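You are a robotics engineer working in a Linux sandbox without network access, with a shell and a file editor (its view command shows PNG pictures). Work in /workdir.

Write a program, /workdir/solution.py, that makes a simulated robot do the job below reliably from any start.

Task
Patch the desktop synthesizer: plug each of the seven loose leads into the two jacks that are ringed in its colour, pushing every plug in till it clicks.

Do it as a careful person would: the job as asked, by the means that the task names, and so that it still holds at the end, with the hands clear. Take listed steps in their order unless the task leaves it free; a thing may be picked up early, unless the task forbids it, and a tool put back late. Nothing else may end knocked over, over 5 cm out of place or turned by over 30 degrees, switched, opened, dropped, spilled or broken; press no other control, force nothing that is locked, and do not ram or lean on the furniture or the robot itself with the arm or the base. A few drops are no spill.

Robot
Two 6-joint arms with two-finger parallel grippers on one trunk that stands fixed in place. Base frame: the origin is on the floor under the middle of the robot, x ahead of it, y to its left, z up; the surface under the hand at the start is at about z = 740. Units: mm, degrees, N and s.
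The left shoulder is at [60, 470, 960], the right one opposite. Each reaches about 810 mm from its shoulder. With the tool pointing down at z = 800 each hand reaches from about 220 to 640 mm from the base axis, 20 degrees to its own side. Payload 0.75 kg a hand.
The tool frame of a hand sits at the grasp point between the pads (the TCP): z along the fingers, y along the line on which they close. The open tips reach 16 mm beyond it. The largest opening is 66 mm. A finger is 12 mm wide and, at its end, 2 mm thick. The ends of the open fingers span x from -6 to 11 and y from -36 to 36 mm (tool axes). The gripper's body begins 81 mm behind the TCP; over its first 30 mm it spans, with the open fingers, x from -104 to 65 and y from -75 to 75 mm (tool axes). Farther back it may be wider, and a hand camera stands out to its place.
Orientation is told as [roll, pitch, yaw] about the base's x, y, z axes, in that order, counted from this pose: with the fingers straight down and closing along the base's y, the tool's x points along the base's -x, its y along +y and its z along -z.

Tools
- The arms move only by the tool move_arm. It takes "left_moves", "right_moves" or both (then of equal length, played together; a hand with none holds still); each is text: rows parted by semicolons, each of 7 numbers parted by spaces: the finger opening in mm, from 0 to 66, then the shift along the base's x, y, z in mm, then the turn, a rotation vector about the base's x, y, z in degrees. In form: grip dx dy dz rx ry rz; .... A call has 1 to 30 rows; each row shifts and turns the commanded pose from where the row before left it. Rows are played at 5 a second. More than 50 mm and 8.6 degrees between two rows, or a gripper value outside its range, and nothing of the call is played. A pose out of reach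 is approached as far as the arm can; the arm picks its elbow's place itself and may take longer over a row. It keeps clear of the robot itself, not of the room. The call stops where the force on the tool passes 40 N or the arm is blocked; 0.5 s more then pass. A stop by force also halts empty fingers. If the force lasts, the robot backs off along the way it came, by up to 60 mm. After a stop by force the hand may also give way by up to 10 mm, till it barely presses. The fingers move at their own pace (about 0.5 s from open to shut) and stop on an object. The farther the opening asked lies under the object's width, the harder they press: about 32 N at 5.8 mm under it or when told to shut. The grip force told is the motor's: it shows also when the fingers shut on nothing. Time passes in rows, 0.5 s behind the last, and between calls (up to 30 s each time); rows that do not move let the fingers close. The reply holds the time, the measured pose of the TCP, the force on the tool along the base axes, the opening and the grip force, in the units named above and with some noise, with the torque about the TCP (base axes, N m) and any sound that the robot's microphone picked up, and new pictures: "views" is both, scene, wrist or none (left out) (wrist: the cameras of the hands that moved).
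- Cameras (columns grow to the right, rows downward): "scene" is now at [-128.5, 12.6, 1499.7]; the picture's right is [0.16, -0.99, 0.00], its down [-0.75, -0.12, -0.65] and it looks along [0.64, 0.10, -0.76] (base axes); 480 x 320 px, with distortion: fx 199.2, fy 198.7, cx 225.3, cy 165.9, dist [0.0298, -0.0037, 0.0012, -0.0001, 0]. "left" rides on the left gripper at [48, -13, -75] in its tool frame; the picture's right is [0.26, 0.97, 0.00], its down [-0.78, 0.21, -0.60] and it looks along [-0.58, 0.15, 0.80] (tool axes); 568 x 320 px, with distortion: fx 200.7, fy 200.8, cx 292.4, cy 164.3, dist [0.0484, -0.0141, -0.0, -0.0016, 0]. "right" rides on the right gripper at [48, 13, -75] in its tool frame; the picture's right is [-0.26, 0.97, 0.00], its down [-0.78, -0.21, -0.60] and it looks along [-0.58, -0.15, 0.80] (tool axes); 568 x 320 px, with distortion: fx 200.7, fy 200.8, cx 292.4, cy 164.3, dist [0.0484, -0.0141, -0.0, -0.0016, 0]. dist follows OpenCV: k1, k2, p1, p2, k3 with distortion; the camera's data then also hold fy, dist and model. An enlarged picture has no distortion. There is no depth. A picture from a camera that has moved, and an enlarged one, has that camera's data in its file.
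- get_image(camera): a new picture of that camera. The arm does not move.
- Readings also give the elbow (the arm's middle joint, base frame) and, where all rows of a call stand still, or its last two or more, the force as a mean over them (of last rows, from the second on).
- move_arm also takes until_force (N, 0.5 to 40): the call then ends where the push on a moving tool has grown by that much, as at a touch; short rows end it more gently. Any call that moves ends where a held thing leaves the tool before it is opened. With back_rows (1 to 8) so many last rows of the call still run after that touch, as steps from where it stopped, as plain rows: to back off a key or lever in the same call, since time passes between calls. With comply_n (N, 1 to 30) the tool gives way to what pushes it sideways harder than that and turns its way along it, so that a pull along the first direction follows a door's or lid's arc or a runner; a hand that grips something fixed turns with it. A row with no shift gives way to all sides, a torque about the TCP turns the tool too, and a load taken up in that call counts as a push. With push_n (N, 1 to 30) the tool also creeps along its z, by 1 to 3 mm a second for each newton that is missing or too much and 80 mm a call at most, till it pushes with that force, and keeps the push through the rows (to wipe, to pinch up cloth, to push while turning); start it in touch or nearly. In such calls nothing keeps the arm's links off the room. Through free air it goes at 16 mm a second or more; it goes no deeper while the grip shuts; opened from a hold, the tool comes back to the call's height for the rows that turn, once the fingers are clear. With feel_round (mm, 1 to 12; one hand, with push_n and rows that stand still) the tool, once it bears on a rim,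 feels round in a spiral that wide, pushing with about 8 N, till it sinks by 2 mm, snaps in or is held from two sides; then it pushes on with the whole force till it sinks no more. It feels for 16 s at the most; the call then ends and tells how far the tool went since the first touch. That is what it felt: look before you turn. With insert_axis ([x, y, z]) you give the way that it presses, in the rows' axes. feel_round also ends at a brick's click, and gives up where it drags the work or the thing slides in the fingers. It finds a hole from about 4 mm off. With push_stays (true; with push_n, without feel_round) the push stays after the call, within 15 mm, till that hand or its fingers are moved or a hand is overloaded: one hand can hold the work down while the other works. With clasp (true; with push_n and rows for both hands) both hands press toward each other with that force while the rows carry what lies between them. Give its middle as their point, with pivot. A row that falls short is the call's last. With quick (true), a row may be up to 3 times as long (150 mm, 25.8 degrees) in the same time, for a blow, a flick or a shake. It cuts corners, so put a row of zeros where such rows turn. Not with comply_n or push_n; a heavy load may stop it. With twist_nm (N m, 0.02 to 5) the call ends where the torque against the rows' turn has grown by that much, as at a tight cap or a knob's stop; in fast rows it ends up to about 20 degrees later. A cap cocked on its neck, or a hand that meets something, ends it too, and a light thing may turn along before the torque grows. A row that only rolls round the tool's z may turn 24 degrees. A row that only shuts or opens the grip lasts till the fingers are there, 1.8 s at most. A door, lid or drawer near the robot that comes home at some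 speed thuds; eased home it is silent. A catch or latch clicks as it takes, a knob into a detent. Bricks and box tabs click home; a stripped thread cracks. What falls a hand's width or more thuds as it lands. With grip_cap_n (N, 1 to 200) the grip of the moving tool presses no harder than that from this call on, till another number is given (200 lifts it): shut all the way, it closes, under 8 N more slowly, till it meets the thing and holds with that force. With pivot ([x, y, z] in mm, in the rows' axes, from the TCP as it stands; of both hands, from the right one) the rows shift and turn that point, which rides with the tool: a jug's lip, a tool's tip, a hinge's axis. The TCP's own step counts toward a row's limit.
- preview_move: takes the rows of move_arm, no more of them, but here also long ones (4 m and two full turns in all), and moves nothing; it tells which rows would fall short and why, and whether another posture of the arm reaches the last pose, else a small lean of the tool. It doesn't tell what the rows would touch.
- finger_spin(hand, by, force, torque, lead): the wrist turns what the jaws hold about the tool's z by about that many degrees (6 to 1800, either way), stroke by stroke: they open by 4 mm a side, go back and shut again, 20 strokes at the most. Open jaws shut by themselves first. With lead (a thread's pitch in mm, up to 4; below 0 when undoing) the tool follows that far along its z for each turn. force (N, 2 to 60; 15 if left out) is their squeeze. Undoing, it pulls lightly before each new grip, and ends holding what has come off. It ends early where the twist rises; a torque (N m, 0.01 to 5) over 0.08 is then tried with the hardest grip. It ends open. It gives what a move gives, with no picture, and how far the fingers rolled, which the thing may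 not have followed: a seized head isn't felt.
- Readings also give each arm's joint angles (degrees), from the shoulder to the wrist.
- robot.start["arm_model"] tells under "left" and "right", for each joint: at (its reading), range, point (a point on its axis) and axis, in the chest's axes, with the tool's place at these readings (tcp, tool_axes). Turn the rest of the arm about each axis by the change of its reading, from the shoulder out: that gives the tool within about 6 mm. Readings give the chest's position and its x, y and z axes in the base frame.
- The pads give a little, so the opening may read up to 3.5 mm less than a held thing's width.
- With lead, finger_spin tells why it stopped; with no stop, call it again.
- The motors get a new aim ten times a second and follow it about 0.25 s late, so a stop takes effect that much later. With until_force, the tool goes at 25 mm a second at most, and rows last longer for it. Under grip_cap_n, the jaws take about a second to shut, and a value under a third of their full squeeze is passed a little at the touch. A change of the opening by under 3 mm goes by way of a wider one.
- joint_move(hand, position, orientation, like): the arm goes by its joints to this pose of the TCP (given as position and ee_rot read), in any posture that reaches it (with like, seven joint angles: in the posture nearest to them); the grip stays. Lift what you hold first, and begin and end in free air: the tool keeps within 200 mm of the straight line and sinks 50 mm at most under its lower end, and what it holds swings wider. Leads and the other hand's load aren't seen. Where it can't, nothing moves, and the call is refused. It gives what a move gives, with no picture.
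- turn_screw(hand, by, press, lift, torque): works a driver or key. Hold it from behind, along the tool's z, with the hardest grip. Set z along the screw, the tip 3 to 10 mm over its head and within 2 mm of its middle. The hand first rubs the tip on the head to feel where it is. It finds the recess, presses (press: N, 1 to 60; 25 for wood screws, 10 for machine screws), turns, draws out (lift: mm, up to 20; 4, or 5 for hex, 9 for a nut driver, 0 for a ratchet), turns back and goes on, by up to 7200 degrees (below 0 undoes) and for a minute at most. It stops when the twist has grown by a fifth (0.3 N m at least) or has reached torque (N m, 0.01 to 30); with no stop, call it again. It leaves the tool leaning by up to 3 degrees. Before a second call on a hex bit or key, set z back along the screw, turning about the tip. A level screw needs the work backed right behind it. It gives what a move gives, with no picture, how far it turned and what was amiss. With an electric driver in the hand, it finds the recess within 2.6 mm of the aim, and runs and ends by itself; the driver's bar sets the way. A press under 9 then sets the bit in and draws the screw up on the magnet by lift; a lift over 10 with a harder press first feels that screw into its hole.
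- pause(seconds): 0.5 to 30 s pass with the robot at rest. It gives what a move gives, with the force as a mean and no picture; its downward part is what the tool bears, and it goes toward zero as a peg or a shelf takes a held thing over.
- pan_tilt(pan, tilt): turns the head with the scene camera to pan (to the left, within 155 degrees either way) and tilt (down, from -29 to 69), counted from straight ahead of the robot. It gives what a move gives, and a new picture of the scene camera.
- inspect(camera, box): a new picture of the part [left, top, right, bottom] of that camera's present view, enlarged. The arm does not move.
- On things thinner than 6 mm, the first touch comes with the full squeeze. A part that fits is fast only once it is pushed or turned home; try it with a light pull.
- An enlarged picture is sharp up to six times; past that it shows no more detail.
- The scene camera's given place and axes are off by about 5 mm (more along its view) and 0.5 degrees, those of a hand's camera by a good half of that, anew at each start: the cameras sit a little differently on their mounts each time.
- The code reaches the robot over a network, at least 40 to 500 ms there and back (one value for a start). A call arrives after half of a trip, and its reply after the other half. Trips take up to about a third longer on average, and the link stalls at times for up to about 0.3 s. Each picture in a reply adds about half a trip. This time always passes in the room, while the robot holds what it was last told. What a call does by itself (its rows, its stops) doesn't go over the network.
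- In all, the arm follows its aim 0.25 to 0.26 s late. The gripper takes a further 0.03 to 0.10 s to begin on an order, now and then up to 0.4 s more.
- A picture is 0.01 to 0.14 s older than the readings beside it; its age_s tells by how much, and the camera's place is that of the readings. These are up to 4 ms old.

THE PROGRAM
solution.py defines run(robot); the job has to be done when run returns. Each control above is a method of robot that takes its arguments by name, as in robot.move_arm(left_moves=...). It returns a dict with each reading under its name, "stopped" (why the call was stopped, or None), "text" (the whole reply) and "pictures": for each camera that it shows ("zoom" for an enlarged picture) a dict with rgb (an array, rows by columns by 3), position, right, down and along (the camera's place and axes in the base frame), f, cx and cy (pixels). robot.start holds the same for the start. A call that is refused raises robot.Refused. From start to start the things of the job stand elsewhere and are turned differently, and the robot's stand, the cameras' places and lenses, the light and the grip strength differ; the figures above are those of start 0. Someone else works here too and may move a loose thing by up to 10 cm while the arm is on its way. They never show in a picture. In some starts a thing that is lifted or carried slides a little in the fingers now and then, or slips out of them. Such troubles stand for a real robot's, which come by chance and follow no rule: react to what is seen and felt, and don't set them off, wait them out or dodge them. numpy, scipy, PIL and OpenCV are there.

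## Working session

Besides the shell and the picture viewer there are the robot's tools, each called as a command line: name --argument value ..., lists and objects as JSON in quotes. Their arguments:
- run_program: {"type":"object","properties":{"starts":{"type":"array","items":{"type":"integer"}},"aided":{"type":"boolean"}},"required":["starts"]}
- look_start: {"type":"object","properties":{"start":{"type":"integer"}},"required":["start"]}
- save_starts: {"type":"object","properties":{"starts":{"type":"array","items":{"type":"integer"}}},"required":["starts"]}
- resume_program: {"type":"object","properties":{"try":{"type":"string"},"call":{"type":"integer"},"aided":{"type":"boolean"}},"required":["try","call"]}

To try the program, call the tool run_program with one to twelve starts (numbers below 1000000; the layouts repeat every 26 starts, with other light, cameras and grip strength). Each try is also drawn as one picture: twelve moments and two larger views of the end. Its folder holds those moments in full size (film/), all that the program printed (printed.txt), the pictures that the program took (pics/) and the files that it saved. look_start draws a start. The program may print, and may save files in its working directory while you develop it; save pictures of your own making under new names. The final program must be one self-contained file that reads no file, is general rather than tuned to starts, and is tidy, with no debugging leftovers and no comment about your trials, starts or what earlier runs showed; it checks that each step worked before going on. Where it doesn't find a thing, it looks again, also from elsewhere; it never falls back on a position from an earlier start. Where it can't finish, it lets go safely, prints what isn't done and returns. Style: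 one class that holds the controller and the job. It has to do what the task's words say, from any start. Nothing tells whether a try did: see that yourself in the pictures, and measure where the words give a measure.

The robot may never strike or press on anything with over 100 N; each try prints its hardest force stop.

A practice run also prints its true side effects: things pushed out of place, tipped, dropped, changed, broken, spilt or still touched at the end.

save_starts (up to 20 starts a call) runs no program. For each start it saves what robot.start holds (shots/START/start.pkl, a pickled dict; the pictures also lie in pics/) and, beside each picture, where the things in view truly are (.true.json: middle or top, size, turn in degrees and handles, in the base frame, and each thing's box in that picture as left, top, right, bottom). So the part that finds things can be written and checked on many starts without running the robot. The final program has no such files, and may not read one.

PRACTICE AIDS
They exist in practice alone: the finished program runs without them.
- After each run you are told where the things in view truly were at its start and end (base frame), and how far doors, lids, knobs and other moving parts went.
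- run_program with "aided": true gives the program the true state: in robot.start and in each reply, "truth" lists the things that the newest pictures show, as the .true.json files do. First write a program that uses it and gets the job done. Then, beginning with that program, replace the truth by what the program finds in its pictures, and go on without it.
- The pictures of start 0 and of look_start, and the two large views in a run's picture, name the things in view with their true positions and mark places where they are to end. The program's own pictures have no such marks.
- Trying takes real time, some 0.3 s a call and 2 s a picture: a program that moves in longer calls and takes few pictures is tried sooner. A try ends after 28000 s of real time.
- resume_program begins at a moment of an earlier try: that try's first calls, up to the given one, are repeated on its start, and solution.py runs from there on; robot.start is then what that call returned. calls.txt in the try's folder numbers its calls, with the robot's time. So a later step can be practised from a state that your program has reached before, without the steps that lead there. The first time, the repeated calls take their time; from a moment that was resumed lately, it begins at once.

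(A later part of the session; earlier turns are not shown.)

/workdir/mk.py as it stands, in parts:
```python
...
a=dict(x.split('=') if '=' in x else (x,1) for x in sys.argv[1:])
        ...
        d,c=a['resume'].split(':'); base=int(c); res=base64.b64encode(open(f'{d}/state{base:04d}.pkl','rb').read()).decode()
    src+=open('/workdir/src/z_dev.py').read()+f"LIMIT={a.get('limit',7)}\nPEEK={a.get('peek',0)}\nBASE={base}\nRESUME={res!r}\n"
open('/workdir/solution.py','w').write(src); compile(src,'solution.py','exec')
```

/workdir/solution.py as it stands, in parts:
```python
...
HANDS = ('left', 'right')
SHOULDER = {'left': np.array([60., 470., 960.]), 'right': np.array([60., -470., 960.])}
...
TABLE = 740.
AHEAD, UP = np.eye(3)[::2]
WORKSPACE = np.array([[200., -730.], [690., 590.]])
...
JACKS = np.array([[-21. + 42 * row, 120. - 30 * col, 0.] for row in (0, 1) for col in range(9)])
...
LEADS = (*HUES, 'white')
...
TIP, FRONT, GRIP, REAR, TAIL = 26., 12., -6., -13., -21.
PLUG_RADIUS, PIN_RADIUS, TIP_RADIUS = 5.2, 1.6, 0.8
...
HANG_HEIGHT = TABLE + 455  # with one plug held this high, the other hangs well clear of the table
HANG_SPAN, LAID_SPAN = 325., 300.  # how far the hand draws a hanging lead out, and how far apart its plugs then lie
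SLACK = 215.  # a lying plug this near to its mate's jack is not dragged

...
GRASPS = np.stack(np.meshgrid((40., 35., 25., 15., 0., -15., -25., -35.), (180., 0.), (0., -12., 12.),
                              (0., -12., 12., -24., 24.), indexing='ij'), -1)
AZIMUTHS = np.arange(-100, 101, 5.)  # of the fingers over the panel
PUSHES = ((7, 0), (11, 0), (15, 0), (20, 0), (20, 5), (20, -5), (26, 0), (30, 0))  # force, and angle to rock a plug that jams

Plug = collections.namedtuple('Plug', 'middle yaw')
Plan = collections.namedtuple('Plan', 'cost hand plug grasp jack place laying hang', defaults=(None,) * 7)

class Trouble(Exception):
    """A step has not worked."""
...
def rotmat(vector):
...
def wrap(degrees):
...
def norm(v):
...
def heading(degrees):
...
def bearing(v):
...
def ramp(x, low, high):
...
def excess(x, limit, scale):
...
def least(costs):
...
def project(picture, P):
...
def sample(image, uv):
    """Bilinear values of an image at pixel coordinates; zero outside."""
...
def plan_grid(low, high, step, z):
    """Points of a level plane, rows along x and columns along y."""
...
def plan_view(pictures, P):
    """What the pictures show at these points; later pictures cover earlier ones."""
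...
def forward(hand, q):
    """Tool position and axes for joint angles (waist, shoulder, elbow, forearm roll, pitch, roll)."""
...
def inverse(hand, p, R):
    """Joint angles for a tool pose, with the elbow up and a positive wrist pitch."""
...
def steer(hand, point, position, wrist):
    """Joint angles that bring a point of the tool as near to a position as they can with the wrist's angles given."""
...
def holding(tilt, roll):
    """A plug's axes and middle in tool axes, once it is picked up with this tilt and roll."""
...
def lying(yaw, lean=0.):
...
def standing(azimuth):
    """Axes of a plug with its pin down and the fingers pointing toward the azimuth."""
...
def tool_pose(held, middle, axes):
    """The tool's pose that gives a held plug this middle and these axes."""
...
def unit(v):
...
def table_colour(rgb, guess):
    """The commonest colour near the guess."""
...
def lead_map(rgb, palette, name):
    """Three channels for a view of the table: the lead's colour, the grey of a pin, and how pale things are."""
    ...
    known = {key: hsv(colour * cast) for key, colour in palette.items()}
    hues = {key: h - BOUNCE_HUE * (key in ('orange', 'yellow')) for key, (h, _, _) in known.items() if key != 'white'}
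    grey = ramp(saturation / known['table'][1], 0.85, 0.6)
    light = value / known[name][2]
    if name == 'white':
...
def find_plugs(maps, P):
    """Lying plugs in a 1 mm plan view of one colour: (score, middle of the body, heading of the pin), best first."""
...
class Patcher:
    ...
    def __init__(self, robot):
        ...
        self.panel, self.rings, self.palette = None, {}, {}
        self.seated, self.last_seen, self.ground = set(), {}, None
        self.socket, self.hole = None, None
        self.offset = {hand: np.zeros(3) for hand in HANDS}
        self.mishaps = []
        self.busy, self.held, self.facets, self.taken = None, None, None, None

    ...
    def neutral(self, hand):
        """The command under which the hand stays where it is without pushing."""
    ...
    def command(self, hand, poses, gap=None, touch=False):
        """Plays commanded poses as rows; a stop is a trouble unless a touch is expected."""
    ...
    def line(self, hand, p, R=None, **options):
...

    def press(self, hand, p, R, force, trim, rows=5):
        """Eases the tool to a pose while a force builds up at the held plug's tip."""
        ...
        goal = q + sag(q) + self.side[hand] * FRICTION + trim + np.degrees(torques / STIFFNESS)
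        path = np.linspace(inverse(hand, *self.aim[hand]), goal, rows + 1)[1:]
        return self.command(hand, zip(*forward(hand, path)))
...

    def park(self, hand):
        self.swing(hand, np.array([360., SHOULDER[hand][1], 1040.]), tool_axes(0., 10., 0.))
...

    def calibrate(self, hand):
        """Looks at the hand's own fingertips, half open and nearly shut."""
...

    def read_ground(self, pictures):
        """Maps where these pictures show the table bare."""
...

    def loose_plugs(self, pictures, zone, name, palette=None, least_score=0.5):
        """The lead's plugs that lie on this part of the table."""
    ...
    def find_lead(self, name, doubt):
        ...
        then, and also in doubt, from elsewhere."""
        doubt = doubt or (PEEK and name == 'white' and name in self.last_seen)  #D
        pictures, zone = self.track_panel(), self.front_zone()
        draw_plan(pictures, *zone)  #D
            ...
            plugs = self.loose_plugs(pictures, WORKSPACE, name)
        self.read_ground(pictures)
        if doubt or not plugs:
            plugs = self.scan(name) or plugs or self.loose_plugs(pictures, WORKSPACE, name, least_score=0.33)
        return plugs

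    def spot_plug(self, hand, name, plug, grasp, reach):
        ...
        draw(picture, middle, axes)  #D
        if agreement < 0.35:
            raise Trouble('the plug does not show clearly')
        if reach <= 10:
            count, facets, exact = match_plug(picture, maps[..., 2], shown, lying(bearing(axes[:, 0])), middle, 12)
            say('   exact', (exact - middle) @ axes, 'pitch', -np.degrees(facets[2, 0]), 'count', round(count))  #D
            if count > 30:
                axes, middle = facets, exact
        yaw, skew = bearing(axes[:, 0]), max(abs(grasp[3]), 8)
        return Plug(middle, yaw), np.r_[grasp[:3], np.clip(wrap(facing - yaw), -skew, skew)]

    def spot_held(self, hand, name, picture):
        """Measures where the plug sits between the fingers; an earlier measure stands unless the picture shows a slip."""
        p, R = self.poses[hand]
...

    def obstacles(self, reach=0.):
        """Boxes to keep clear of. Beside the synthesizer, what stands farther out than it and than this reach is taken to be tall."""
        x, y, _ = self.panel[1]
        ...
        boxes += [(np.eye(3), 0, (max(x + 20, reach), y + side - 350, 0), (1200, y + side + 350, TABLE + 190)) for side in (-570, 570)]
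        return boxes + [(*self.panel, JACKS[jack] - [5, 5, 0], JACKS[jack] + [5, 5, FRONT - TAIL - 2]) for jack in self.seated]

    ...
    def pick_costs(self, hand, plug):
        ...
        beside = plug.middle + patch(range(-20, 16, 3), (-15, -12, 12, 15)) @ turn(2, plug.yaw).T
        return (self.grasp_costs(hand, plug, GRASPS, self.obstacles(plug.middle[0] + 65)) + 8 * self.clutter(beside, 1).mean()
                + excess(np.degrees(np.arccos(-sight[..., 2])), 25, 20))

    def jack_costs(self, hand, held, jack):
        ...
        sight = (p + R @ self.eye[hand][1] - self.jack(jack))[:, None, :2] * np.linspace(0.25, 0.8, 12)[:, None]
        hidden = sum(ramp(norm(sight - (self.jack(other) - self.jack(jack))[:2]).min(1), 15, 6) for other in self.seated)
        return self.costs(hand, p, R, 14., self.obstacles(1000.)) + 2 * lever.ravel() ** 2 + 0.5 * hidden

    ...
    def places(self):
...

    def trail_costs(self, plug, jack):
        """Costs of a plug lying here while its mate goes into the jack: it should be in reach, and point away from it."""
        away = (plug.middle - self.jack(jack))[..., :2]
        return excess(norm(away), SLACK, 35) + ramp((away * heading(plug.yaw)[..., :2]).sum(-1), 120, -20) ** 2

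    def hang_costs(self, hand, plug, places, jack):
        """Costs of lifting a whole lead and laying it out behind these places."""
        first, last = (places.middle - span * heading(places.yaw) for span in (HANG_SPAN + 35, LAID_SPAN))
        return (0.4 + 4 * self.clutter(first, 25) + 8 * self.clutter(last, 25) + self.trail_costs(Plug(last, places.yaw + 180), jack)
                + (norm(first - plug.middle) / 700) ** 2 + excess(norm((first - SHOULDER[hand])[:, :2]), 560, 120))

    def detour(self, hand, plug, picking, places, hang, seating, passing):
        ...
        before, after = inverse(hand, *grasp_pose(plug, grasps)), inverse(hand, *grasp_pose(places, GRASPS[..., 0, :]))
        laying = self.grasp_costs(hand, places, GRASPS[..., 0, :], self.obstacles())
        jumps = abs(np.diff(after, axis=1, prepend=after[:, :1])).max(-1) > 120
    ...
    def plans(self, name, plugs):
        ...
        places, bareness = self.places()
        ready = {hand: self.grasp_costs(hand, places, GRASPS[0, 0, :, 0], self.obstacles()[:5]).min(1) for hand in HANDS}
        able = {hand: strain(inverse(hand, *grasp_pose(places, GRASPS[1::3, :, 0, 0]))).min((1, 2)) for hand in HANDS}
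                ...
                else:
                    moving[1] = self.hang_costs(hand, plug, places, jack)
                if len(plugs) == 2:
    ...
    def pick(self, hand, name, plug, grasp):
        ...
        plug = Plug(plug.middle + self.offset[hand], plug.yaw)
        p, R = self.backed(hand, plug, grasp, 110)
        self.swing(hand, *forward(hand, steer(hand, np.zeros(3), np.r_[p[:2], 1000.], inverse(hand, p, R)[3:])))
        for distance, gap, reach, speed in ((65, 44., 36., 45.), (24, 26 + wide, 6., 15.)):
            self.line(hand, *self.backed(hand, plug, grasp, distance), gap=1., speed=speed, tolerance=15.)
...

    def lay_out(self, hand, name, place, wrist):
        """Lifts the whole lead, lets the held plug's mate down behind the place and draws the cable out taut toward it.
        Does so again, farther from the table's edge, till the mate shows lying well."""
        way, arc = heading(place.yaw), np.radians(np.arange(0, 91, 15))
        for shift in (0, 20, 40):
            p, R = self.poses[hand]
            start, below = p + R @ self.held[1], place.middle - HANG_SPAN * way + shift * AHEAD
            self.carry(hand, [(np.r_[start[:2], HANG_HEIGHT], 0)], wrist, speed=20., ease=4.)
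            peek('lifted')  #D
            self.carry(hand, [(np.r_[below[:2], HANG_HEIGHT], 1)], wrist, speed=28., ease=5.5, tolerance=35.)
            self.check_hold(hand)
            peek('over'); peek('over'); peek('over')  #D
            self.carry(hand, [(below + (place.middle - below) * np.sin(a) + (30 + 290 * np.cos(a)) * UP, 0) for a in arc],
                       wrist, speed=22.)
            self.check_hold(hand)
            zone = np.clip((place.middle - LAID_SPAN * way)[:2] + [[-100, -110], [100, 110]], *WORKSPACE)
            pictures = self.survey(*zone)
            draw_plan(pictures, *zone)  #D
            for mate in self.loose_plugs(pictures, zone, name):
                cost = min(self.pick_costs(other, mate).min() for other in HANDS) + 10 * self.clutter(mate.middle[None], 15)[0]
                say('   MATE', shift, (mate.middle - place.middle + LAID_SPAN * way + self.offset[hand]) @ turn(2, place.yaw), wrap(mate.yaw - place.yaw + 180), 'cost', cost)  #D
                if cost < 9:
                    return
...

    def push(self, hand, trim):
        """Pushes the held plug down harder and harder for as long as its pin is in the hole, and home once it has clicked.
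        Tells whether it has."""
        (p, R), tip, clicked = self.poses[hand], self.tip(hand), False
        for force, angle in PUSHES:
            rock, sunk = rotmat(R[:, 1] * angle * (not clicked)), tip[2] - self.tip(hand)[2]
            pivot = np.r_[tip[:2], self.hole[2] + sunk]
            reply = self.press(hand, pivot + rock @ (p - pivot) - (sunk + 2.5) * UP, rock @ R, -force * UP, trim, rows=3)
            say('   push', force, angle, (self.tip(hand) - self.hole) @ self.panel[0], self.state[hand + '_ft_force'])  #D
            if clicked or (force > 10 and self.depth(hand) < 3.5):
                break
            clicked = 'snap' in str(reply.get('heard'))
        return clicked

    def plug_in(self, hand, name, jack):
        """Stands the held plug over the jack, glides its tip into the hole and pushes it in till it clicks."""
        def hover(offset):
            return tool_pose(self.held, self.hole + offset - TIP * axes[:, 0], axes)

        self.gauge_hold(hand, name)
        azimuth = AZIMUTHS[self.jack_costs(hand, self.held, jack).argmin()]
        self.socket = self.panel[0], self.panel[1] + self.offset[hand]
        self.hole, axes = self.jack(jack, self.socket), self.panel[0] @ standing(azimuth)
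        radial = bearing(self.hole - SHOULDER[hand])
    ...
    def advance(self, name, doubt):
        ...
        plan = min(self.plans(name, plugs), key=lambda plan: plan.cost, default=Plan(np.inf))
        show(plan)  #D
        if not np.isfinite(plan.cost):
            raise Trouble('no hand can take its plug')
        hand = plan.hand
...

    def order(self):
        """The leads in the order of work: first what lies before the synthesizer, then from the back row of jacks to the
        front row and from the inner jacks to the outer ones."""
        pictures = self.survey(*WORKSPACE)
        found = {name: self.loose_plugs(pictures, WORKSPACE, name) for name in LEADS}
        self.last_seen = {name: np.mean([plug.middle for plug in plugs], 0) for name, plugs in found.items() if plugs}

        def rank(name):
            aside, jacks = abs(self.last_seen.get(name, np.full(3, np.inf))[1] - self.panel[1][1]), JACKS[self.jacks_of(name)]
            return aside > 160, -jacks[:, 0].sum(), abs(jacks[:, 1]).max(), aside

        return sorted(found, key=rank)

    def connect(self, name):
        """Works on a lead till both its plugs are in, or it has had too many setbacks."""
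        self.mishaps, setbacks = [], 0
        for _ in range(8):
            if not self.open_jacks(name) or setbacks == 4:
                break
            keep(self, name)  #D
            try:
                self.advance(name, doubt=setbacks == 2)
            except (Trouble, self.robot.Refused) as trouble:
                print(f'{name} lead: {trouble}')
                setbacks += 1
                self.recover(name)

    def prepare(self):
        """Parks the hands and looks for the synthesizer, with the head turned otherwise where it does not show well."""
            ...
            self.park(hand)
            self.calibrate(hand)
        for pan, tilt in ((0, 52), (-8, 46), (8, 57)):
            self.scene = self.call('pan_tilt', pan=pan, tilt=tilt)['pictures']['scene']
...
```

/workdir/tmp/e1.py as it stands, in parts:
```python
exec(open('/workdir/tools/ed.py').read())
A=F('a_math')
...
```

```bash
cd /workdir && for s in 29 37; do echo == $s; awk '/LOOK seated/{f=1} f' runs/029_start$s/out.txt | cut -c1-170 | head -64; done; cat shots/0/pics/000_scene.true.json | python3 -c "
import json,sys
d=json.load(sys.stdin); d=d if isinstance(d,list) else d.get('things',d)
for t in d:
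    if 'synth' in t['name']: print(t)"
```

```text
== 29
 112   LOOK seated held [ 360.9  470.  1034.2] want [371.2 157.8 740. ] truth [(array([383.,  98., 745.]), -5.0, 90), (array([480., -61., 792.]), -58.0, 1)]
 118   track [-0.1 -0.   0. ] [ 0.  0. -0.] 519
 118   EMPTY []
 120     miss [1.6 0.7 1.3] [-59.4  39.5  79.6  58.8  27.4 -76.5] [-5.1, 8.3, 2.0]
 121    panel left [ 8.  11.1 -5.5] [0.6 1.8 2.4] count 179
 121    tip [-35.8   7.3  59.5] slant 2.01
 122     miss [ 1.7  1.1 -0.6] [-57.3  46.9  73.3  56.1  27.3 -74.7] [-5.9, 9.3, 3.0]
 123    panel left [-0.8  0.5 -0.3] [0.7 1.7 2.5] count 273
 123    tip [-11.2   8.2  17. ] slant 0.1
 124     miss [1.  0.3 1.1] [-56.7  52.5  68.6  57.5  26.3 -75.8] [-4.8, 8.3, 4.5]
 125    panel left [ 0.5 -0.2  0.3] [0.7 1.6 2.5] count 228
 125    tip [ -0.3   0.5 -13.3] slant 0.08
 126    gap 9.4
 127    panel left [ 0.5 -0.1 -0.1] [0.6 1.6 2.5] count 219
 127    tip [  0.    0.1 -12.9] slant 0.13
 128     miss [-0.1  0.7 -3.4] [-56.6  52.3  68.9  57.9  25.9 -76. ] [7.7, -10.1, -5.8]
 129    panel left [0.3 0.1 0. ] [0.6 1.6 2.5] count 217
 129    tip [ -0.5   0.5 -12.9] slant 0.06
 130     miss [-0.4  0.8 -6.8] [-56.7  52.3  68.9  57.6  26.  -75.6] [7.5, -9.1, -8.4]
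 131    panel left [ 0.2 -0.1 -0.2] [0.6 1.6 2.5] count 220
 131    tip [ -0.7   0.6 -12.9] slant 0.25
 132     miss [ -0.9   0.8 -10.3] [-56.7  52.3  68.9  57.1  26.2 -74.8] [6.3, -5.1, -8.8]
 133    panel left [ 0.4 -0.1 -0. ] [0.6 1.6 2.5] count 226
 133    tip [ -1.3   0.9 -12.7] slant 0.57
 134     miss [ -1.4   0.9 -13.6] [-56.7  52.2  68.7  55.8  26.3 -73.5] [4.1, -4.8, -10.3]
 135    panel left [ 0.1 -0.   0.1] [0.6 1.6 2.5] count 228
 135    tip [ -1.7   1.1 -12.5] slant 0.83
 136     miss [ -2.    0.8 -16.6] [-56.7  52.1  68.7  54.8  26.4 -72.5] [9.6, -12.3, -12.3]
 137    panel left [-0.1 -0.1 -0.3] [0.6 1.7 2.3] count 245
 137    tip [ -1.9   1.3 -12.1] slant 1.11
 138     miss [ -4.    1.4 -20. ] [-56.8  51.9  68.7  53.5  26.9 -71.1] [10.8, -16.0, -13.7]
 139    panel left [-1.3  0.4  0. ] [0.6 1.7 1.9] count 223
 139    tip [ -2.5   1.8 -11.8] slant 1.64
 140     miss [ -5.3   2.  -23.1] [-56.9  51.7  69.   53.6  27.2 -72. ] [5.6, -10.9, -11.7]
 141    panel left [-0.8  0.5 -0.4] [0.6 1.8 1.5] count 234
 141    tip [ -2.6   1.8 -11.4] slant 1.61
 142     miss [ -5.9   2.2 -26. ] [-56.9  51.6  68.7  52.1  27.6 -70.2] [5.1, -8.5, -17.4]
 142 TEXT time: 174.6 | left_position: [478.7, -39.0, 809.6] | left_ee_rot: [0.7, -46.1, -27.4] | left_ft_force: [5.1, -8.5, -17.4] | left_wrist_torque: [-0.24, 0.02, -0.
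TROUBLE the hand is held back
 148   track [-2.7  1.9  0. ] [-0.   0.  -1.1] 120
 154   track [-2.6  2.   0. ] [ 0.   0.  -1.1] 122
 154   EMPTY []
 154 == end t=174.6 real=969 seated=[15]
== 37
 124   LOOK seated held [ 361.7 -468.9 1034.9] want [ 324.7 -135.2  740. ] truth [(array([333., -95., 754.]), 112.0, 54), (array([431.,  92., 792.]), 72.0, 1)]
 130   track [-0.   0.1 -0. ] [-0.1  0.  -0.1] 256
 130   EMPTY []
 132     miss [-0.8  0.1 -0.8] [ 53.3  37.   85.5  54.4  14.7 -63.6] [-5.7, -6.0, 4.5]
 133    panel right [-0.7  9.3 -4. ] [-0.8  0.2  2.2] count 129
 133    tip [-15.1 -37.5  56.7] slant 0.95
 134     miss [-1.  -0.6 -0.8] [ 53.7  45.7  76.8  53.5  16.2 -63.9] [-7.0, -8.7, 3.9]
 135    panel right [-1.2 -0.2 -0.6] [-0.8  0.2  2.3] count 213
 135    tip [ -5.7 -13.3  17.6] slant 0.21
 136     miss [-0.5 -0.4 -0.6] [ 54.2  51.8  71.4  54.3  15.5 -64.5] [-6.4, -7.1, 5.3]
 137    panel right [-0.6  0.2  0.1] [-0.9  0.2  2.1] count 142
 137    tip [  0.4  -0.5 -14.7] slant 0.25
 138    gap 10.6
 139    panel right [-0.3  0.4  0.2] [-0.9  0.1  2.1] count 166
 139    tip [  0.4   0.2 -14.2] slant 0.19
 140     miss [-0.6 -0.9 -3.7] [ 54.4  51.7  71.3  52.1  15.5 -62.3] [4.8, 6.2, -7.6]
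 141    panel right [ 0.3 -0.2 -0.2] [-0.9  0.1  2.1] count 143
 141    tip [  0.   -0.1 -14.2] slant 0.51
 142     miss [-0.8 -1.4 -7.3] [ 54.4  51.7  71.3  51.3  15.5 -61.6] [9.7, 14.0, -10.7]
 143    panel right [-0.   0.2 -0.1] [-0.9  0.1  2.1] count 189
 143    tip [ -0.3  -0.5 -14.2] slant 0.77
 144     miss [ -1.3  -2.  -10.4] [ 54.4  51.5  71.4  50.2  15.8 -60.2] [8.5, 13.4, -12.4]
 145    panel right [-0.4  0.  -0.1] [-0.9  0.1  2.2] count 177
 145    tip [ -0.5  -0.8 -14. ] slant 1.02
 146     miss [ -2.3  -3.1 -13.7] [ 54.4  51.3  71.5  49.3  16.4 -59.8] [5.5, 9.9, -11.2]
 147    panel right [-1.  -0.9  0. ] [-0.9  0.1  2.5] count 189
 147    tip [ -0.7  -1.2 -13.7] slant 1.42
 148     miss [ -2.6  -3.8 -16.8] [ 54.3  51.2  71.7  49.4  16.5 -59.3] [8.5, 11.8, -10.9]
 149    panel right [-0.4 -0.2 -0.3] [-1.   0.1  2.5] count 163
 149    tip [ -0.8  -1.2 -13.2] slant 1.59
 150     miss [ -3.   -4.3 -19.9] [ 54.3  51.1  71.6  47.7  16.9 -57.5] [10.2, 14.9, -14.3]
 151    panel right [-0.5 -0.3  0.2] [-1.   0.   2.7] count 169
 151    tip [ -0.9  -1.5 -12.9] slant 1.96
 152     miss [ -4.   -5.1 -23. ] [ 54.4  50.8  71.7  46.2  17.1 -56.6] [8.0, 12.4, -15.9]
 153    panel right [-1. -1.  0.] [-1.  0.  3.] count 147
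 153    tip [ -1.   -1.7 -12.2] slant 2.27
 154     miss [ -3.8  -5.2 -21.4] [ 54.3  50.3  71.6  44.7  17.7 -55.1] [0.2, -0.7, -9.5]
 155    panel right [-0.   0.3 -0.3] [-1.  0.  3.] count 225
 155    tip [-0.9 -1.8 -6. ] slant 2.33
 156    heard pop move_arm
 156     miss [-0.6 -1.2 -7.2] [ 54.3  44.2  70.2  34.3  22.5 -43.2] [-2.0, 0.8, -5.2]
 157    held [-0.7 -0.1  0.5] pitch 7.33 count 61 needed 36 angle 42.65 
 158     miss [-0.8  1.1  1.6] [ 72.7  46.8  64.4 -44.6  53.   78.1] [1.8, 2.4, 2.5]
 159    panel right [11.8  6.6 12.6] [ 1.3 -3.3  1.1] count 408
 159    tip [-74.3 -15.4  36.1] slant 5.24
 159    azimuth 10.0 oblique -43.8 glide [-0.9 -0.2  1. ]
 160     miss [ 1.  -1.  -1.1] [ 69.8  51.   58.6 -48.6  50.9  80.5] [-4.3, -13.0, 1.8]
 161     miss [ 0.7 -0.2  0.1] [ 68.2  55.8  53.4 -48.3  50.   79. ] [-8.2, -14.1, 2.1]
 162     miss [ 1.2 -0.9 -0.1] [ 67.8  56.9  52.2 -48.2  49.8  78.6] [-6.6, -14.8, 2.4]
 163    panel right [-1.5  2.3  0.6] [ 1.2 -3.3  1.2] count 260
 163    tip [-4.2 -5.   9. ] slant 0.26
 163    held [-0.2 -0.1  1. ] pitch -4.35 count 44 needed 55 angle 47.0 
 164     miss [-2.1  1.9 -0.7] [ 68.1  58.   50.9 -48.2  49.5  78.5] [-5.7, -15.3, 1.8]
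 165     miss [ 1.9 -2.1  1.7] [ 67.4  58.2  50.6 -47.8  49.5  78.3] [-5.9, -12.3, 3.1]
 166     miss [0.6 0.4 0.6] [ 67.4  59.9  48.1 -47.5  50.3  77.6] [-9.0, -16.9, 3.6]
 167    push 7 0 [-0.1 -0.2 -7.2] [1.9, 7.1, 8.5]
 168    push 11 0 [ 0.1 -0.2 -9.9] [-2.1, -8.6, 17.3]
 169    heard snap move_arm
 169    push 15 0 [ -0.3  -0.3 -13.7] [3.3, 2.9, 20.6]
 170    push 20 0 [ -0.6   0.  -14.1] [1.6, 0.7, 29.2]
 172     miss [-1.5 -0.  -4.5] [ 68.6  39.6  59.9 -44.5  49.7  78.9] [0.0, -0.6, -5.2]
 179   track [-2.9 -3.4 -0. ] [-0.1  0.   1.1] 249
 179   EMPTY []
 179 == end t=245.0 real=1540 seated=[11]
```

```bash
cd /workdir && cat > tmp/edit6.py <<'EOF'
exec(open('/workdir/tools/ed.py').read())
A=F('a_math')
A.sub("HANG_SPAN, LAID_SPAN = 325., 300.  # how far the hand draws a hanging lead out, and how far apart its plugs then lie",
      "HANG_SPAN, LAID_SPAN = 320., 275.  # how far the hand draws a hanging lead out, and how far apart its plugs then are")
A.sub("SLACK = 215.  # a lying plug this near to its mate's jack is not dragged","SLACK = 210.  # a lying plug is dragged till it is this near to its mate's jack")
A.save()
C=F('c_see')
C.sub("""if key != 'white'}
    grey =""","""if key != 'white'}
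    hues['yellow'] = min(hues['yellow'], hues['table'] + 10)
    grey =""")
C.save()
D=F('d_job')
D.sub("self.seated, self.last_seen, self.ground = set(), {}, None","self.seated, self.last_seen, self.view, self.ground = set(), {}, [], None")
D.sub("        self.mishaps = []\n","        self.mishaps, self.restarts = [], 0\n")
D.method('calibrate','')
D.sub("            self.calibrate(hand)\n","")
D.method('survey','''
    def survey(self, low, high, z=TABLE):
        """Enlarged pictures from the head that cover a part of the table, or of a plane above it."""
        uv = project(self.scene, np.array([[x, y, z] for x in (low[0], high[0]) for y in (low[1], high[1])]))
        size, tile = np.array(self.scene['rgb'].shape[1::-1]), np.array([96, 64])
        first, last = np.clip(uv.min(0), 0, size - tile), np.clip(uv.max(0) - tile, 0, size - tile)
        counts = np.ceil(np.maximum(last - first, 0) / (tile - 3)).astype(int) + 1
        corners = itertools.product(*(np.linspace(a, b, n) if n > 1 else [(a + b) / 2] for a, b, n in zip(first, last, counts)))
        return [self.enlarge('scene', corner, tile) for corner in corners]
''')
D.method('read_ground','''
    def read_ground(self, pictures, name):
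        """Maps where these pictures show the table bare, and where they show it bare but for this lead."""
        P = plan_grid(*WORKSPACE, 2., TABLE + 4)
        view = plan_view(pictures, P)
        wood = table_colour(view, self.palette['table'])
        likeness = np.degrees(np.arccos(np.clip(unit(view) @ unit(wood), -1, 1)))
        bare = ramp(likeness, 6, 4) * ramp(norm(view) / norm(wood), 0.55, 0.7)
        own = (lead_map(view, self.palette, name)[..., 0] > 0.2).astype(np.uint8)
        own = cv2.dilate(cv2.morphologyEx(own, cv2.MORPH_TOPHAT, np.ones((9, 9))), np.ones((5, 5)))
        self.view, self.ground = pictures, np.dstack([bare, np.maximum(bare, own)]).astype(np.float32)
''')
D.method('loose_plugs','''
    def loose_plugs(self, pictures, zone, name, palette=None):
        """The lead's plugs that lie on this part of the table."""
        P = plan_grid(*zone, 1., TABLE + PLUG_RADIUS)
        found = [candidate for candidate in find_plugs(lead_map(plan_view(pictures, P), palette or self.palette, name), P)
                 if self.plausible(name, candidate[1], pictures[0]['position'])]
        say('  seen', name, [(round(s, 2), m.round(), round(yaw)) for s, m, yaw in found])  #D
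        return [Plug(middle, yaw) for score, middle, yaw in found if score > 0.5][:len(self.open_jacks(name))]
''')
D.sub("        doubt = doubt or (PEEK and name == 'white' and name in self.last_seen)  #D\n","")
D.sub("""        self.read_ground(pictures)
        if doubt or not plugs:
            plugs = self.scan(name) or plugs or self.loose_plugs(pictures, WORKSPACE, name, least_score=0.33)
        return plugs
""","""        self.read_ground(pictures, name)
        return self.scan(name) or plugs if doubt or not plugs else plugs

    def spot_mate(self, name, point):
        \"\"\"Where the plug that hangs from the held one shows, level with the point where it is expected.\"\"\"
        P = plan_grid(point - 115, point + 115, 1., point[2])
        now, before = (lead_map(plan_view(pictures, P), self.palette, name)[..., 0]
                       for pictures in (self.survey(point - 60, point + 60, point[2]), self.view))
        new = now * (1 - cv2.dilate(before, np.ones((7, 7))))
        thick = (cv2.GaussianBlur(new, (0, 0), 3) - cv2.GaussianBlur(new, (0, 0), 12)) * np.exp(-(norm(P - point) / 250) ** 2)
        say('   MATE', P[least(-thick)] - point, thick.max())  #D
        cv2.imwrite(f"m{DEV['calls']:04d}.jpg", (255 * np.dstack([before, now, np.clip(thick, 0, 1)]))[::-1, ::-1].astype(np.uint8))  #D
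        return P[least(-thick)] if thick.max() > 0.4 else point
""")
D.sub("""        if agreement < 0.35:
            raise Trouble('the plug does not show clearly')
        if reach <= 10:
""","""        if reach <= 10:
""")
D.sub("""            if count > 30:
                axes, middle = facets, exact
""","""            if count > 30:
                axes, middle = facets, exact
            elif agreement < 0.45:
                raise Trouble('the plug does not show clearly')
        elif agreement < 0.35:
            axes, middle = lying(plug.yaw), plug.middle
""")
D.sub("8 * self.clutter(beside, 1).mean()\n                + excess","8 * self.clutter(beside, 1, own=True).mean()\n                + excess")
D.method('clutter','''
    def clutter(self, points, blur, own=False):
        """The share of the table round these points that is not bare; the lead at hand counts only if so asked."""
        bare = cv2.GaussianBlur(self.ground[..., 0 if own else 1], (0, 0), blur / 2, borderType=cv2.BORDER_CONSTANT)
        return 1 - sample(bare, np.atleast_2d(points[..., :2] - WORKSPACE[0])[..., ::-1] / 2).reshape(points.shape[:-1])
''')
D.method('trail_costs','''
    def trail_costs(self, plug, jack):
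        """Costs of a plug lying here while its mate goes into the jack. From afar it is dragged nearer, and if it points
        toward the jack it swings round: the table should be bare where it ends."""
        away = (plug.middle - self.jack(jack)) * [1, 1, 0]
        drag, swing = np.maximum(norm(away) - SLACK, 0), ramp((away * heading(plug.yaw)).sum(-1), 120, -20)
        rest = plug.middle - drag[..., None] * unit(away) - 45 * swing[..., None] * AHEAD
        upset = np.maximum(ramp(drag, 0, 40), swing)
        return swing ** 2 + (drag / 110) ** 2 + upset * (8 * self.clutter(rest, 22) + 4 * self.clutter((rest + plug.middle) / 2, 22))
''')
D.method('hang_costs','''
    def hang_costs(self, hand, start, places, jack):
        """Costs of lifting a whole lead from a start and laying it out behind these places."""
        first, last = (places.middle - span * heading(places.yaw) for span in (HANG_SPAN + 10, LAID_SPAN))
        return (0.6 + 4 * self.clutter(first, 20) + 8 * self.clutter(last, 20) + self.trail_costs(Plug(last, places.yaw + 180), jack)
                + (norm(first - start) / 700) ** 2 + excess(norm((first - SHOULDER[hand])[:, :2]), 560, 120))
''')
D.sub("self.hang_costs(hand, plug, places, jack)","self.hang_costs(hand, plug.middle, places, jack)")
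D.method('lay_out','''
    def lay_out(self, hand, name, place, wrist):
        """Lifts the whole lead, steers the held plug's mate over a spot behind the place, lets it down there and draws the
        cable out toward the place."""
        p, R = self.poses[hand]
        start, spot = p + R @ self.held[1], place.middle - HANG_SPAN * heading(place.yaw)
        self.carry(hand, [(np.r_[start[:2], HANG_HEIGHT], 0)], wrist, speed=20., ease=4.)
        self.carry(hand, [(np.r_[spot[:2], HANG_HEIGHT], 1), (np.r_[spot[:2], TABLE + 365], 1)], wrist,
                   speed=28., ease=5.5, tolerance=35.)
        self.check_hold(hand)
        p, R = self.poses[hand]
        start = p + R @ self.held[1]
        mate = self.spot_mate(name, start - self.offset[hand] - LAID_SPAN * UP) + self.offset[hand]
        over = start + (spot - mate) * [1, 1, 0]
        start, end = np.r_[over[:2], TABLE + 290], place.middle + 30 * UP
        self.carry(hand, [(over, 0), (start, 0)], wrist, speed=12., ease=3., tolerance=35.)
        peek('down')  #D
        self.carry(hand, [(start + (end - start) * [s, s, 1 - (1 - s) ** 0.7], 0) for s in np.linspace(0.1, 1, 10)], wrist, speed=22.)
        self.check_hold(hand)
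        peek('laid')  #D
        say('   LAID', place.middle - self.offset[hand] - LAID_SPAN * heading(place.yaw), wrap(place.yaw + 180))  #D
''')
D.method('push','''
    def push(self, hand, trim):
        """Pushes the held plug down harder and harder for as long as its pin is in the hole, and home once it has clicked.
        Tells whether it has."""
        (p, R), tip = self.poses[hand], self.tip(hand)

        def bear(force, angle):
            rock, sunk = rotmat(R[:, 1] * angle), tip[2] - self.tip(hand)[2]
            pivot = np.r_[tip[:2], self.hole[2] + sunk]
            reply = self.press(hand, pivot + rock @ (p - pivot) - (sunk + 2.5) * UP, rock @ R, -force * UP, trim)
            say('   push', force, angle, (self.tip(hand) - self.hole) @ self.panel[0], self.state[hand + '_ft_force'])  #D
            return 'snap' in str(reply.get('heard'))

        for force, angle in PUSHES:
            if bear(force, angle):
                with contextlib.suppress(Trouble):
                    bear(min(force + 6, PUSHES[-1][0]), 0)
                self.command(hand, [self.neutral(hand)], touch=True)
                return True
            if force > 10 and self.depth(hand) < 3.5:
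                break
        return False
''')
D.sub("def press(self, hand, p, R, force, trim, rows=5):","def press(self, hand, p, R, force, trim):")
D.sub("goal, rows + 1)[1:]","goal, 4)[1:]")
D.method('advance','''
    def unplug(self, hand, jack):
        """Takes the plug that sits in a jack and draws it out."""
        def around(distance):
            p, R = tool_pose(self.held, self.hole + FRONT * UP, self.socket[0] @ standing(azimuth))
            return p + distance * unit(UP - R[:, 2]), R

        self.busy, self.held, self.facets = hand, holding(*GRASPS[0, 0, 0, 0, :2]), None
        azimuth = AZIMUTHS[self.jack_costs(hand, self.held, jack).argmin()]
        self.socket = self.panel[0], self.panel[1] + self.offset[hand]
        self.hole = self.jack(jack, self.socket)
        self.come_over(hand, *around(110))
        for distance, spread in ((75, (10., 2.5)), (35, (3., 1.))):
            self.line(hand, *around(distance), gap=18., speed=25., tolerance=14.)
            self.sight_jack(hand, jack, spread)
        self.line(hand, *around(0), speed=12., tolerance=10.)
        self.grip(hand, 0.)
        self.check_hold(hand)
        p, R = self.poses[hand]
        for force in (12, 17, 22, 27, 32):
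            self.press(hand, np.r_[p[:2], self.poses[hand][0][2] + 2], R, force * UP, 0.)
            say('   pull', force, self.poses[hand][0] - p, self.state[hand + '_ft_force'])  #D
            if self.depth(hand) < 4:
                self.seated.remove(jack)
                return self.line(hand, p + 60 * UP, R, speed=20.)
        self.held = None
        raise Trouble('the plug does not come out')

    def start_over(self, name):
        """Draws a lead's one seated plug out again and lays the whole lead out before the synthesizer."""
        jack, = self.seated.intersection(self.jacks_of(name))
        grasp, (places, bareness) = GRASPS[0, 0, 0, 0], self.places()
        costs = np.array([self.jack_costs(hand, holding(*grasp[:2]), jack).min() + bareness
                          + self.grasp_costs(hand, places, grasp, self.obstacles())
                          + self.hang_costs(hand, self.jack(jack), places, jack) for hand in HANDS])
        if not costs.min(initial=np.inf) < HOPELESS:
            raise Trouble('there is no room to lay it out')
        side, k = least(costs)
        hand = HANDS[side]
        self.taken = Plug(places.middle[k] + self.offset[hand], places.yaw[k]), grasp
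        say(' RESET', hand, costs.min(), places.middle[k], places.yaw[k])  #D
        self.unplug(hand, jack)
        self.set_down(hand, name, *self.taken, hang=True)

    def carry_out(self, name, plan):
        """Takes a plug and plugs it in, or lays it where the other hand can do so."""
        hand = plan.hand
        self.pick(hand, name, plan.plug, plan.grasp)
        if plan.place:
            place = Plug(plan.place.middle + self.offset[hand], plan.place.yaw)
            self.set_down(hand, name, place, plan.laying, plan.hang)
            if plan.jack is not None:
                self.shift_grip(hand, name, place, plan.laying)
        if plan.jack is not None:
            self.plug_in(hand, name, plan.jack)

    def advance(self, name):
        """Does the next step for a lead. If its second plug is lost, lies badly or has failed repeatedly, starts over."""
        plugs = self.find_lead(name, doubt=len(self.mishaps) == 2 and len(self.open_jacks(name)) == 2)
        plan = min(self.plans(name, plugs), key=lambda plan: plan.cost, default=Plan(np.inf))
        show(plan)  #D
        if len(self.open_jacks(name)) == 1 and self.restarts < 2 and plan.cost + 3 * len(self.mishaps) > AWKWARD - 99 * (name in FORCE and not self.restarts):
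            self.mishaps, self.restarts = [], self.restarts + 1
            self.start_over(name)
        elif plan.cost < HOPELESS:
            self.carry_out(name, plan)
        else:
            raise Trouble('no hand can take its plug' if plugs else 'no loose plug is to be seen')
        self.withdraw()
''')
D.sub("""        p, R = self.backed(hand, plug, grasp, 110)
        self.swing(hand, *forward(hand, steer(hand, np.zeros(3), np.r_[p[:2], 1000.], inverse(hand, p, R)[3:])))
""","""        self.come_over(hand, *self.backed(hand, plug, grasp, 110))
""")
D.sub("""    def park(self, hand):""",'''    def come_over(self, hand, p, R):
        """Goes high above a pose, with the wrist set for it."""
        self.swing(hand, *forward(hand, steer(hand, np.zeros(3), np.r_[p[:2], 1000.], inverse(hand, p, R)[3:])))

    def park(self, hand):''')
D.sub("""        hidden = sum(ramp(norm(sight - (self.jack(other) - self.jack(jack))[:2]).min(1), 15, 6) for other in self.seated)
        return self.costs(hand, p, R, 14., self.obstacles(1000.)) +""","""        others = self.seated - {jack}
        hidden = sum(ramp(norm(sight - (self.jack(other) - self.jack(jack))[:2]).min(1), 15, 6) for other in others)
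        return self.costs(hand, p, R, 14., self.obstacles(others, 1000.)) +""")
D.sub("def obstacles(self, reach=0.):\n        \"\"\"Boxes to keep clear of. Beside the synthesizer, what stands farther out than it and than this reach is taken to be tall.\"\"\"",
      "def obstacles(self, seated, reach=0.):\n        \"\"\"Boxes to keep clear of, with the plugs in these jacks. Beside the synthesizer, what stands farther out than it and\n        than this reach is taken to be tall.\"\"\"")
D.sub("FRONT - TAIL - 2]) for jack in self.seated]","FRONT - TAIL - 2]) for jack in seated]")
D.sub("self.obstacles(plug.middle[0] + 65)","self.obstacles(self.seated, plug.middle[0] + 65)")
D.sub("self.obstacles()[:5]","self.obstacles(())")
D.sub("self.obstacles())","self.obstacles(self.seated))",0)
D.method('order','''
    def order(self):
        """The leads in the order of work: first those whose jacks others would hem in, last those with both jacks in the front
        row, and otherwise from the synthesizer outward, which clears the table for the next."""
        pictures = self.survey(*WORKSPACE)
        found = {name: self.loose_plugs(pictures, WORKSPACE, name) for name in LEADS}
        self.last_seen = {name: np.mean([plug.middle for plug in plugs], 0) for name, plugs in found.items() if plugs}

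        def rank(name):
            jacks = JACKS[self.jacks_of(name)]
            neighbours = (norm(jacks[:, None] - JACKS[list(self.rings)]) < 45).sum(1).max() - 1
            aside = abs(self.last_seen[name][1] - self.panel[1][1]) if name in self.last_seen else 0
            return jacks[:, 0].max() < 0, neighbours < 3, aside

        return sorted(found, key=rank)
''')
D.method('connect','''
    def connect(self, name):
        """Works on a lead till both its plugs are in, or it has had too many setbacks."""
        self.mishaps, self.restarts, setbacks = [], 0, 0
        for _ in range(12):
            if not self.open_jacks(name) or setbacks >= 6:
                break
            keep(self, name)  #D
            try:
                self.advance(name)
            except (Trouble, self.robot.Refused) as trouble:
                print(f'{name} lead: {trouble}')
                setbacks += 1 if self.busy else 3
                self.recover(name)
''')
D.sub(" - 99 * (name in FORCE and not self.restarts):",":")
D.sub("        show(plan)  #D\n","        show(plan)  #D\n        if name in FORCE and not self.restarts and len(self.open_jacks(name)) == 1: plan = Plan(99)  #D\n")
D.save()
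A=F('a_math')
A.sub("\nPlug = collections","AWKWARD, HOPELESS = 9., 40.  # costs of plans\n\nPlug = collections")
A.save()
EOF
python3 tmp/edit6.py && sed -i "s/LIMIT={a.get('limit',7)}/FORCE={a.get('force','')!r}\\\\nLIMIT={a.get('limit',7)}/" mk.py && tail -3 mk.py && ./mk.py && tail -6 solution.py | cut -c1-80
cat > tools/t_plan.py <<'EOF'
import sys,pickle,time
exec(open('/workdir/solution.py').read()); exec(open('/workdir/tools/surveys.py').read())
def say(*a):
    if 'seen' not in a[0] and 'track' not in a[0] and 'EMPTY' not in a[0] and 'panel' not in a[0]: print(*[round(float(x), 1) if isinstance(x, (float, np.floating)) else x for x in a])
def draw_plan(*a): pass
ALL=surveys()
for L in map(int,sys.argv[1:]):
    J,S=job(Patcher,*ALL[L]); J.read_panel()
    names=J.order(); print('=====',L,J.panel[1][:2],names)
    found={n:J.loose_plugs(S["tiles"],WORKSPACE,n) for n in names}
    gone=None
    for n in names:
        plugs=found[n]; print(n,len(plugs))
        J.read_ground(S["tiles"],n); own=J.ground[...,1]>J.ground[...,0]
        if gone is not None: J.ground[gone]=1
        for step in range(5):
            if not J.open_jacks(n) or not plugs: break
            t=time.time(); p=min(J.plans(n,plugs),key=lambda p:p.cost); show(p)
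            if not np.isfinite(p.cost): break
            rest=[q for q in plugs if q is not p.plug]
            if p.hang: rest=[Plug(p.place.middle-LAID_SPAN*heading(p.place.yaw),wrap(p.place.yaw+180))]
            if p.jack is None: plugs=rest+[p.place]
            else:
                J.seated.add(p.jack); plugs=rest
                if rest:
                    away=(rest[0].middle-J.jack(p.jack))*[1,1,0]; drag=max(norm(away)-SLACK,0)
                    if drag>15: plugs=[Plug(rest[0].middle-drag*unit(away),bearing(away))]
        if n!='white': gone=own if gone is None else gone|own
EOF
(python3 tools/t_plan.py 0 1 2 3 4 5 6 7 8 9 10 11 12 > tmp/p1.txt 2>&1 &  python3 tools/t_plan.py 13 14 15 16 17 18 19 20 21 22 23 24 25 > tmp/p2.txt 2>&1; wait); tail -5 tmp/p1.txt tmp/p2.txt | cut -c1-200
```

```text
        d,c=a['resume'].split(':'); base=int(c); res=base64.b64encode(open(f'{d}/state{base:04d}.pkl','rb').read()).decode()
    src+=open('/workdir/src/z_dev.py').read()+f"FORCE={a.get('force','')!r}\nLIMIT={a.get('limit',7)}\nPEEK={a.get('peek',0)}\nBASE={base}\nRESUME={res!r}\n"
open('/workdir/solution.py','w').write(src); compile(src,'solution.py','exec')
    print('\n'.join([l[:110] for l in lines if l and not l[:4].strip().isdigit()
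FORCE=''
LIMIT=7
PEEK=0
BASE=0
RESUME=''
Still running in the background as job /tmp/bash_jobs.1000/010331dda8cb (pid 9137).
```

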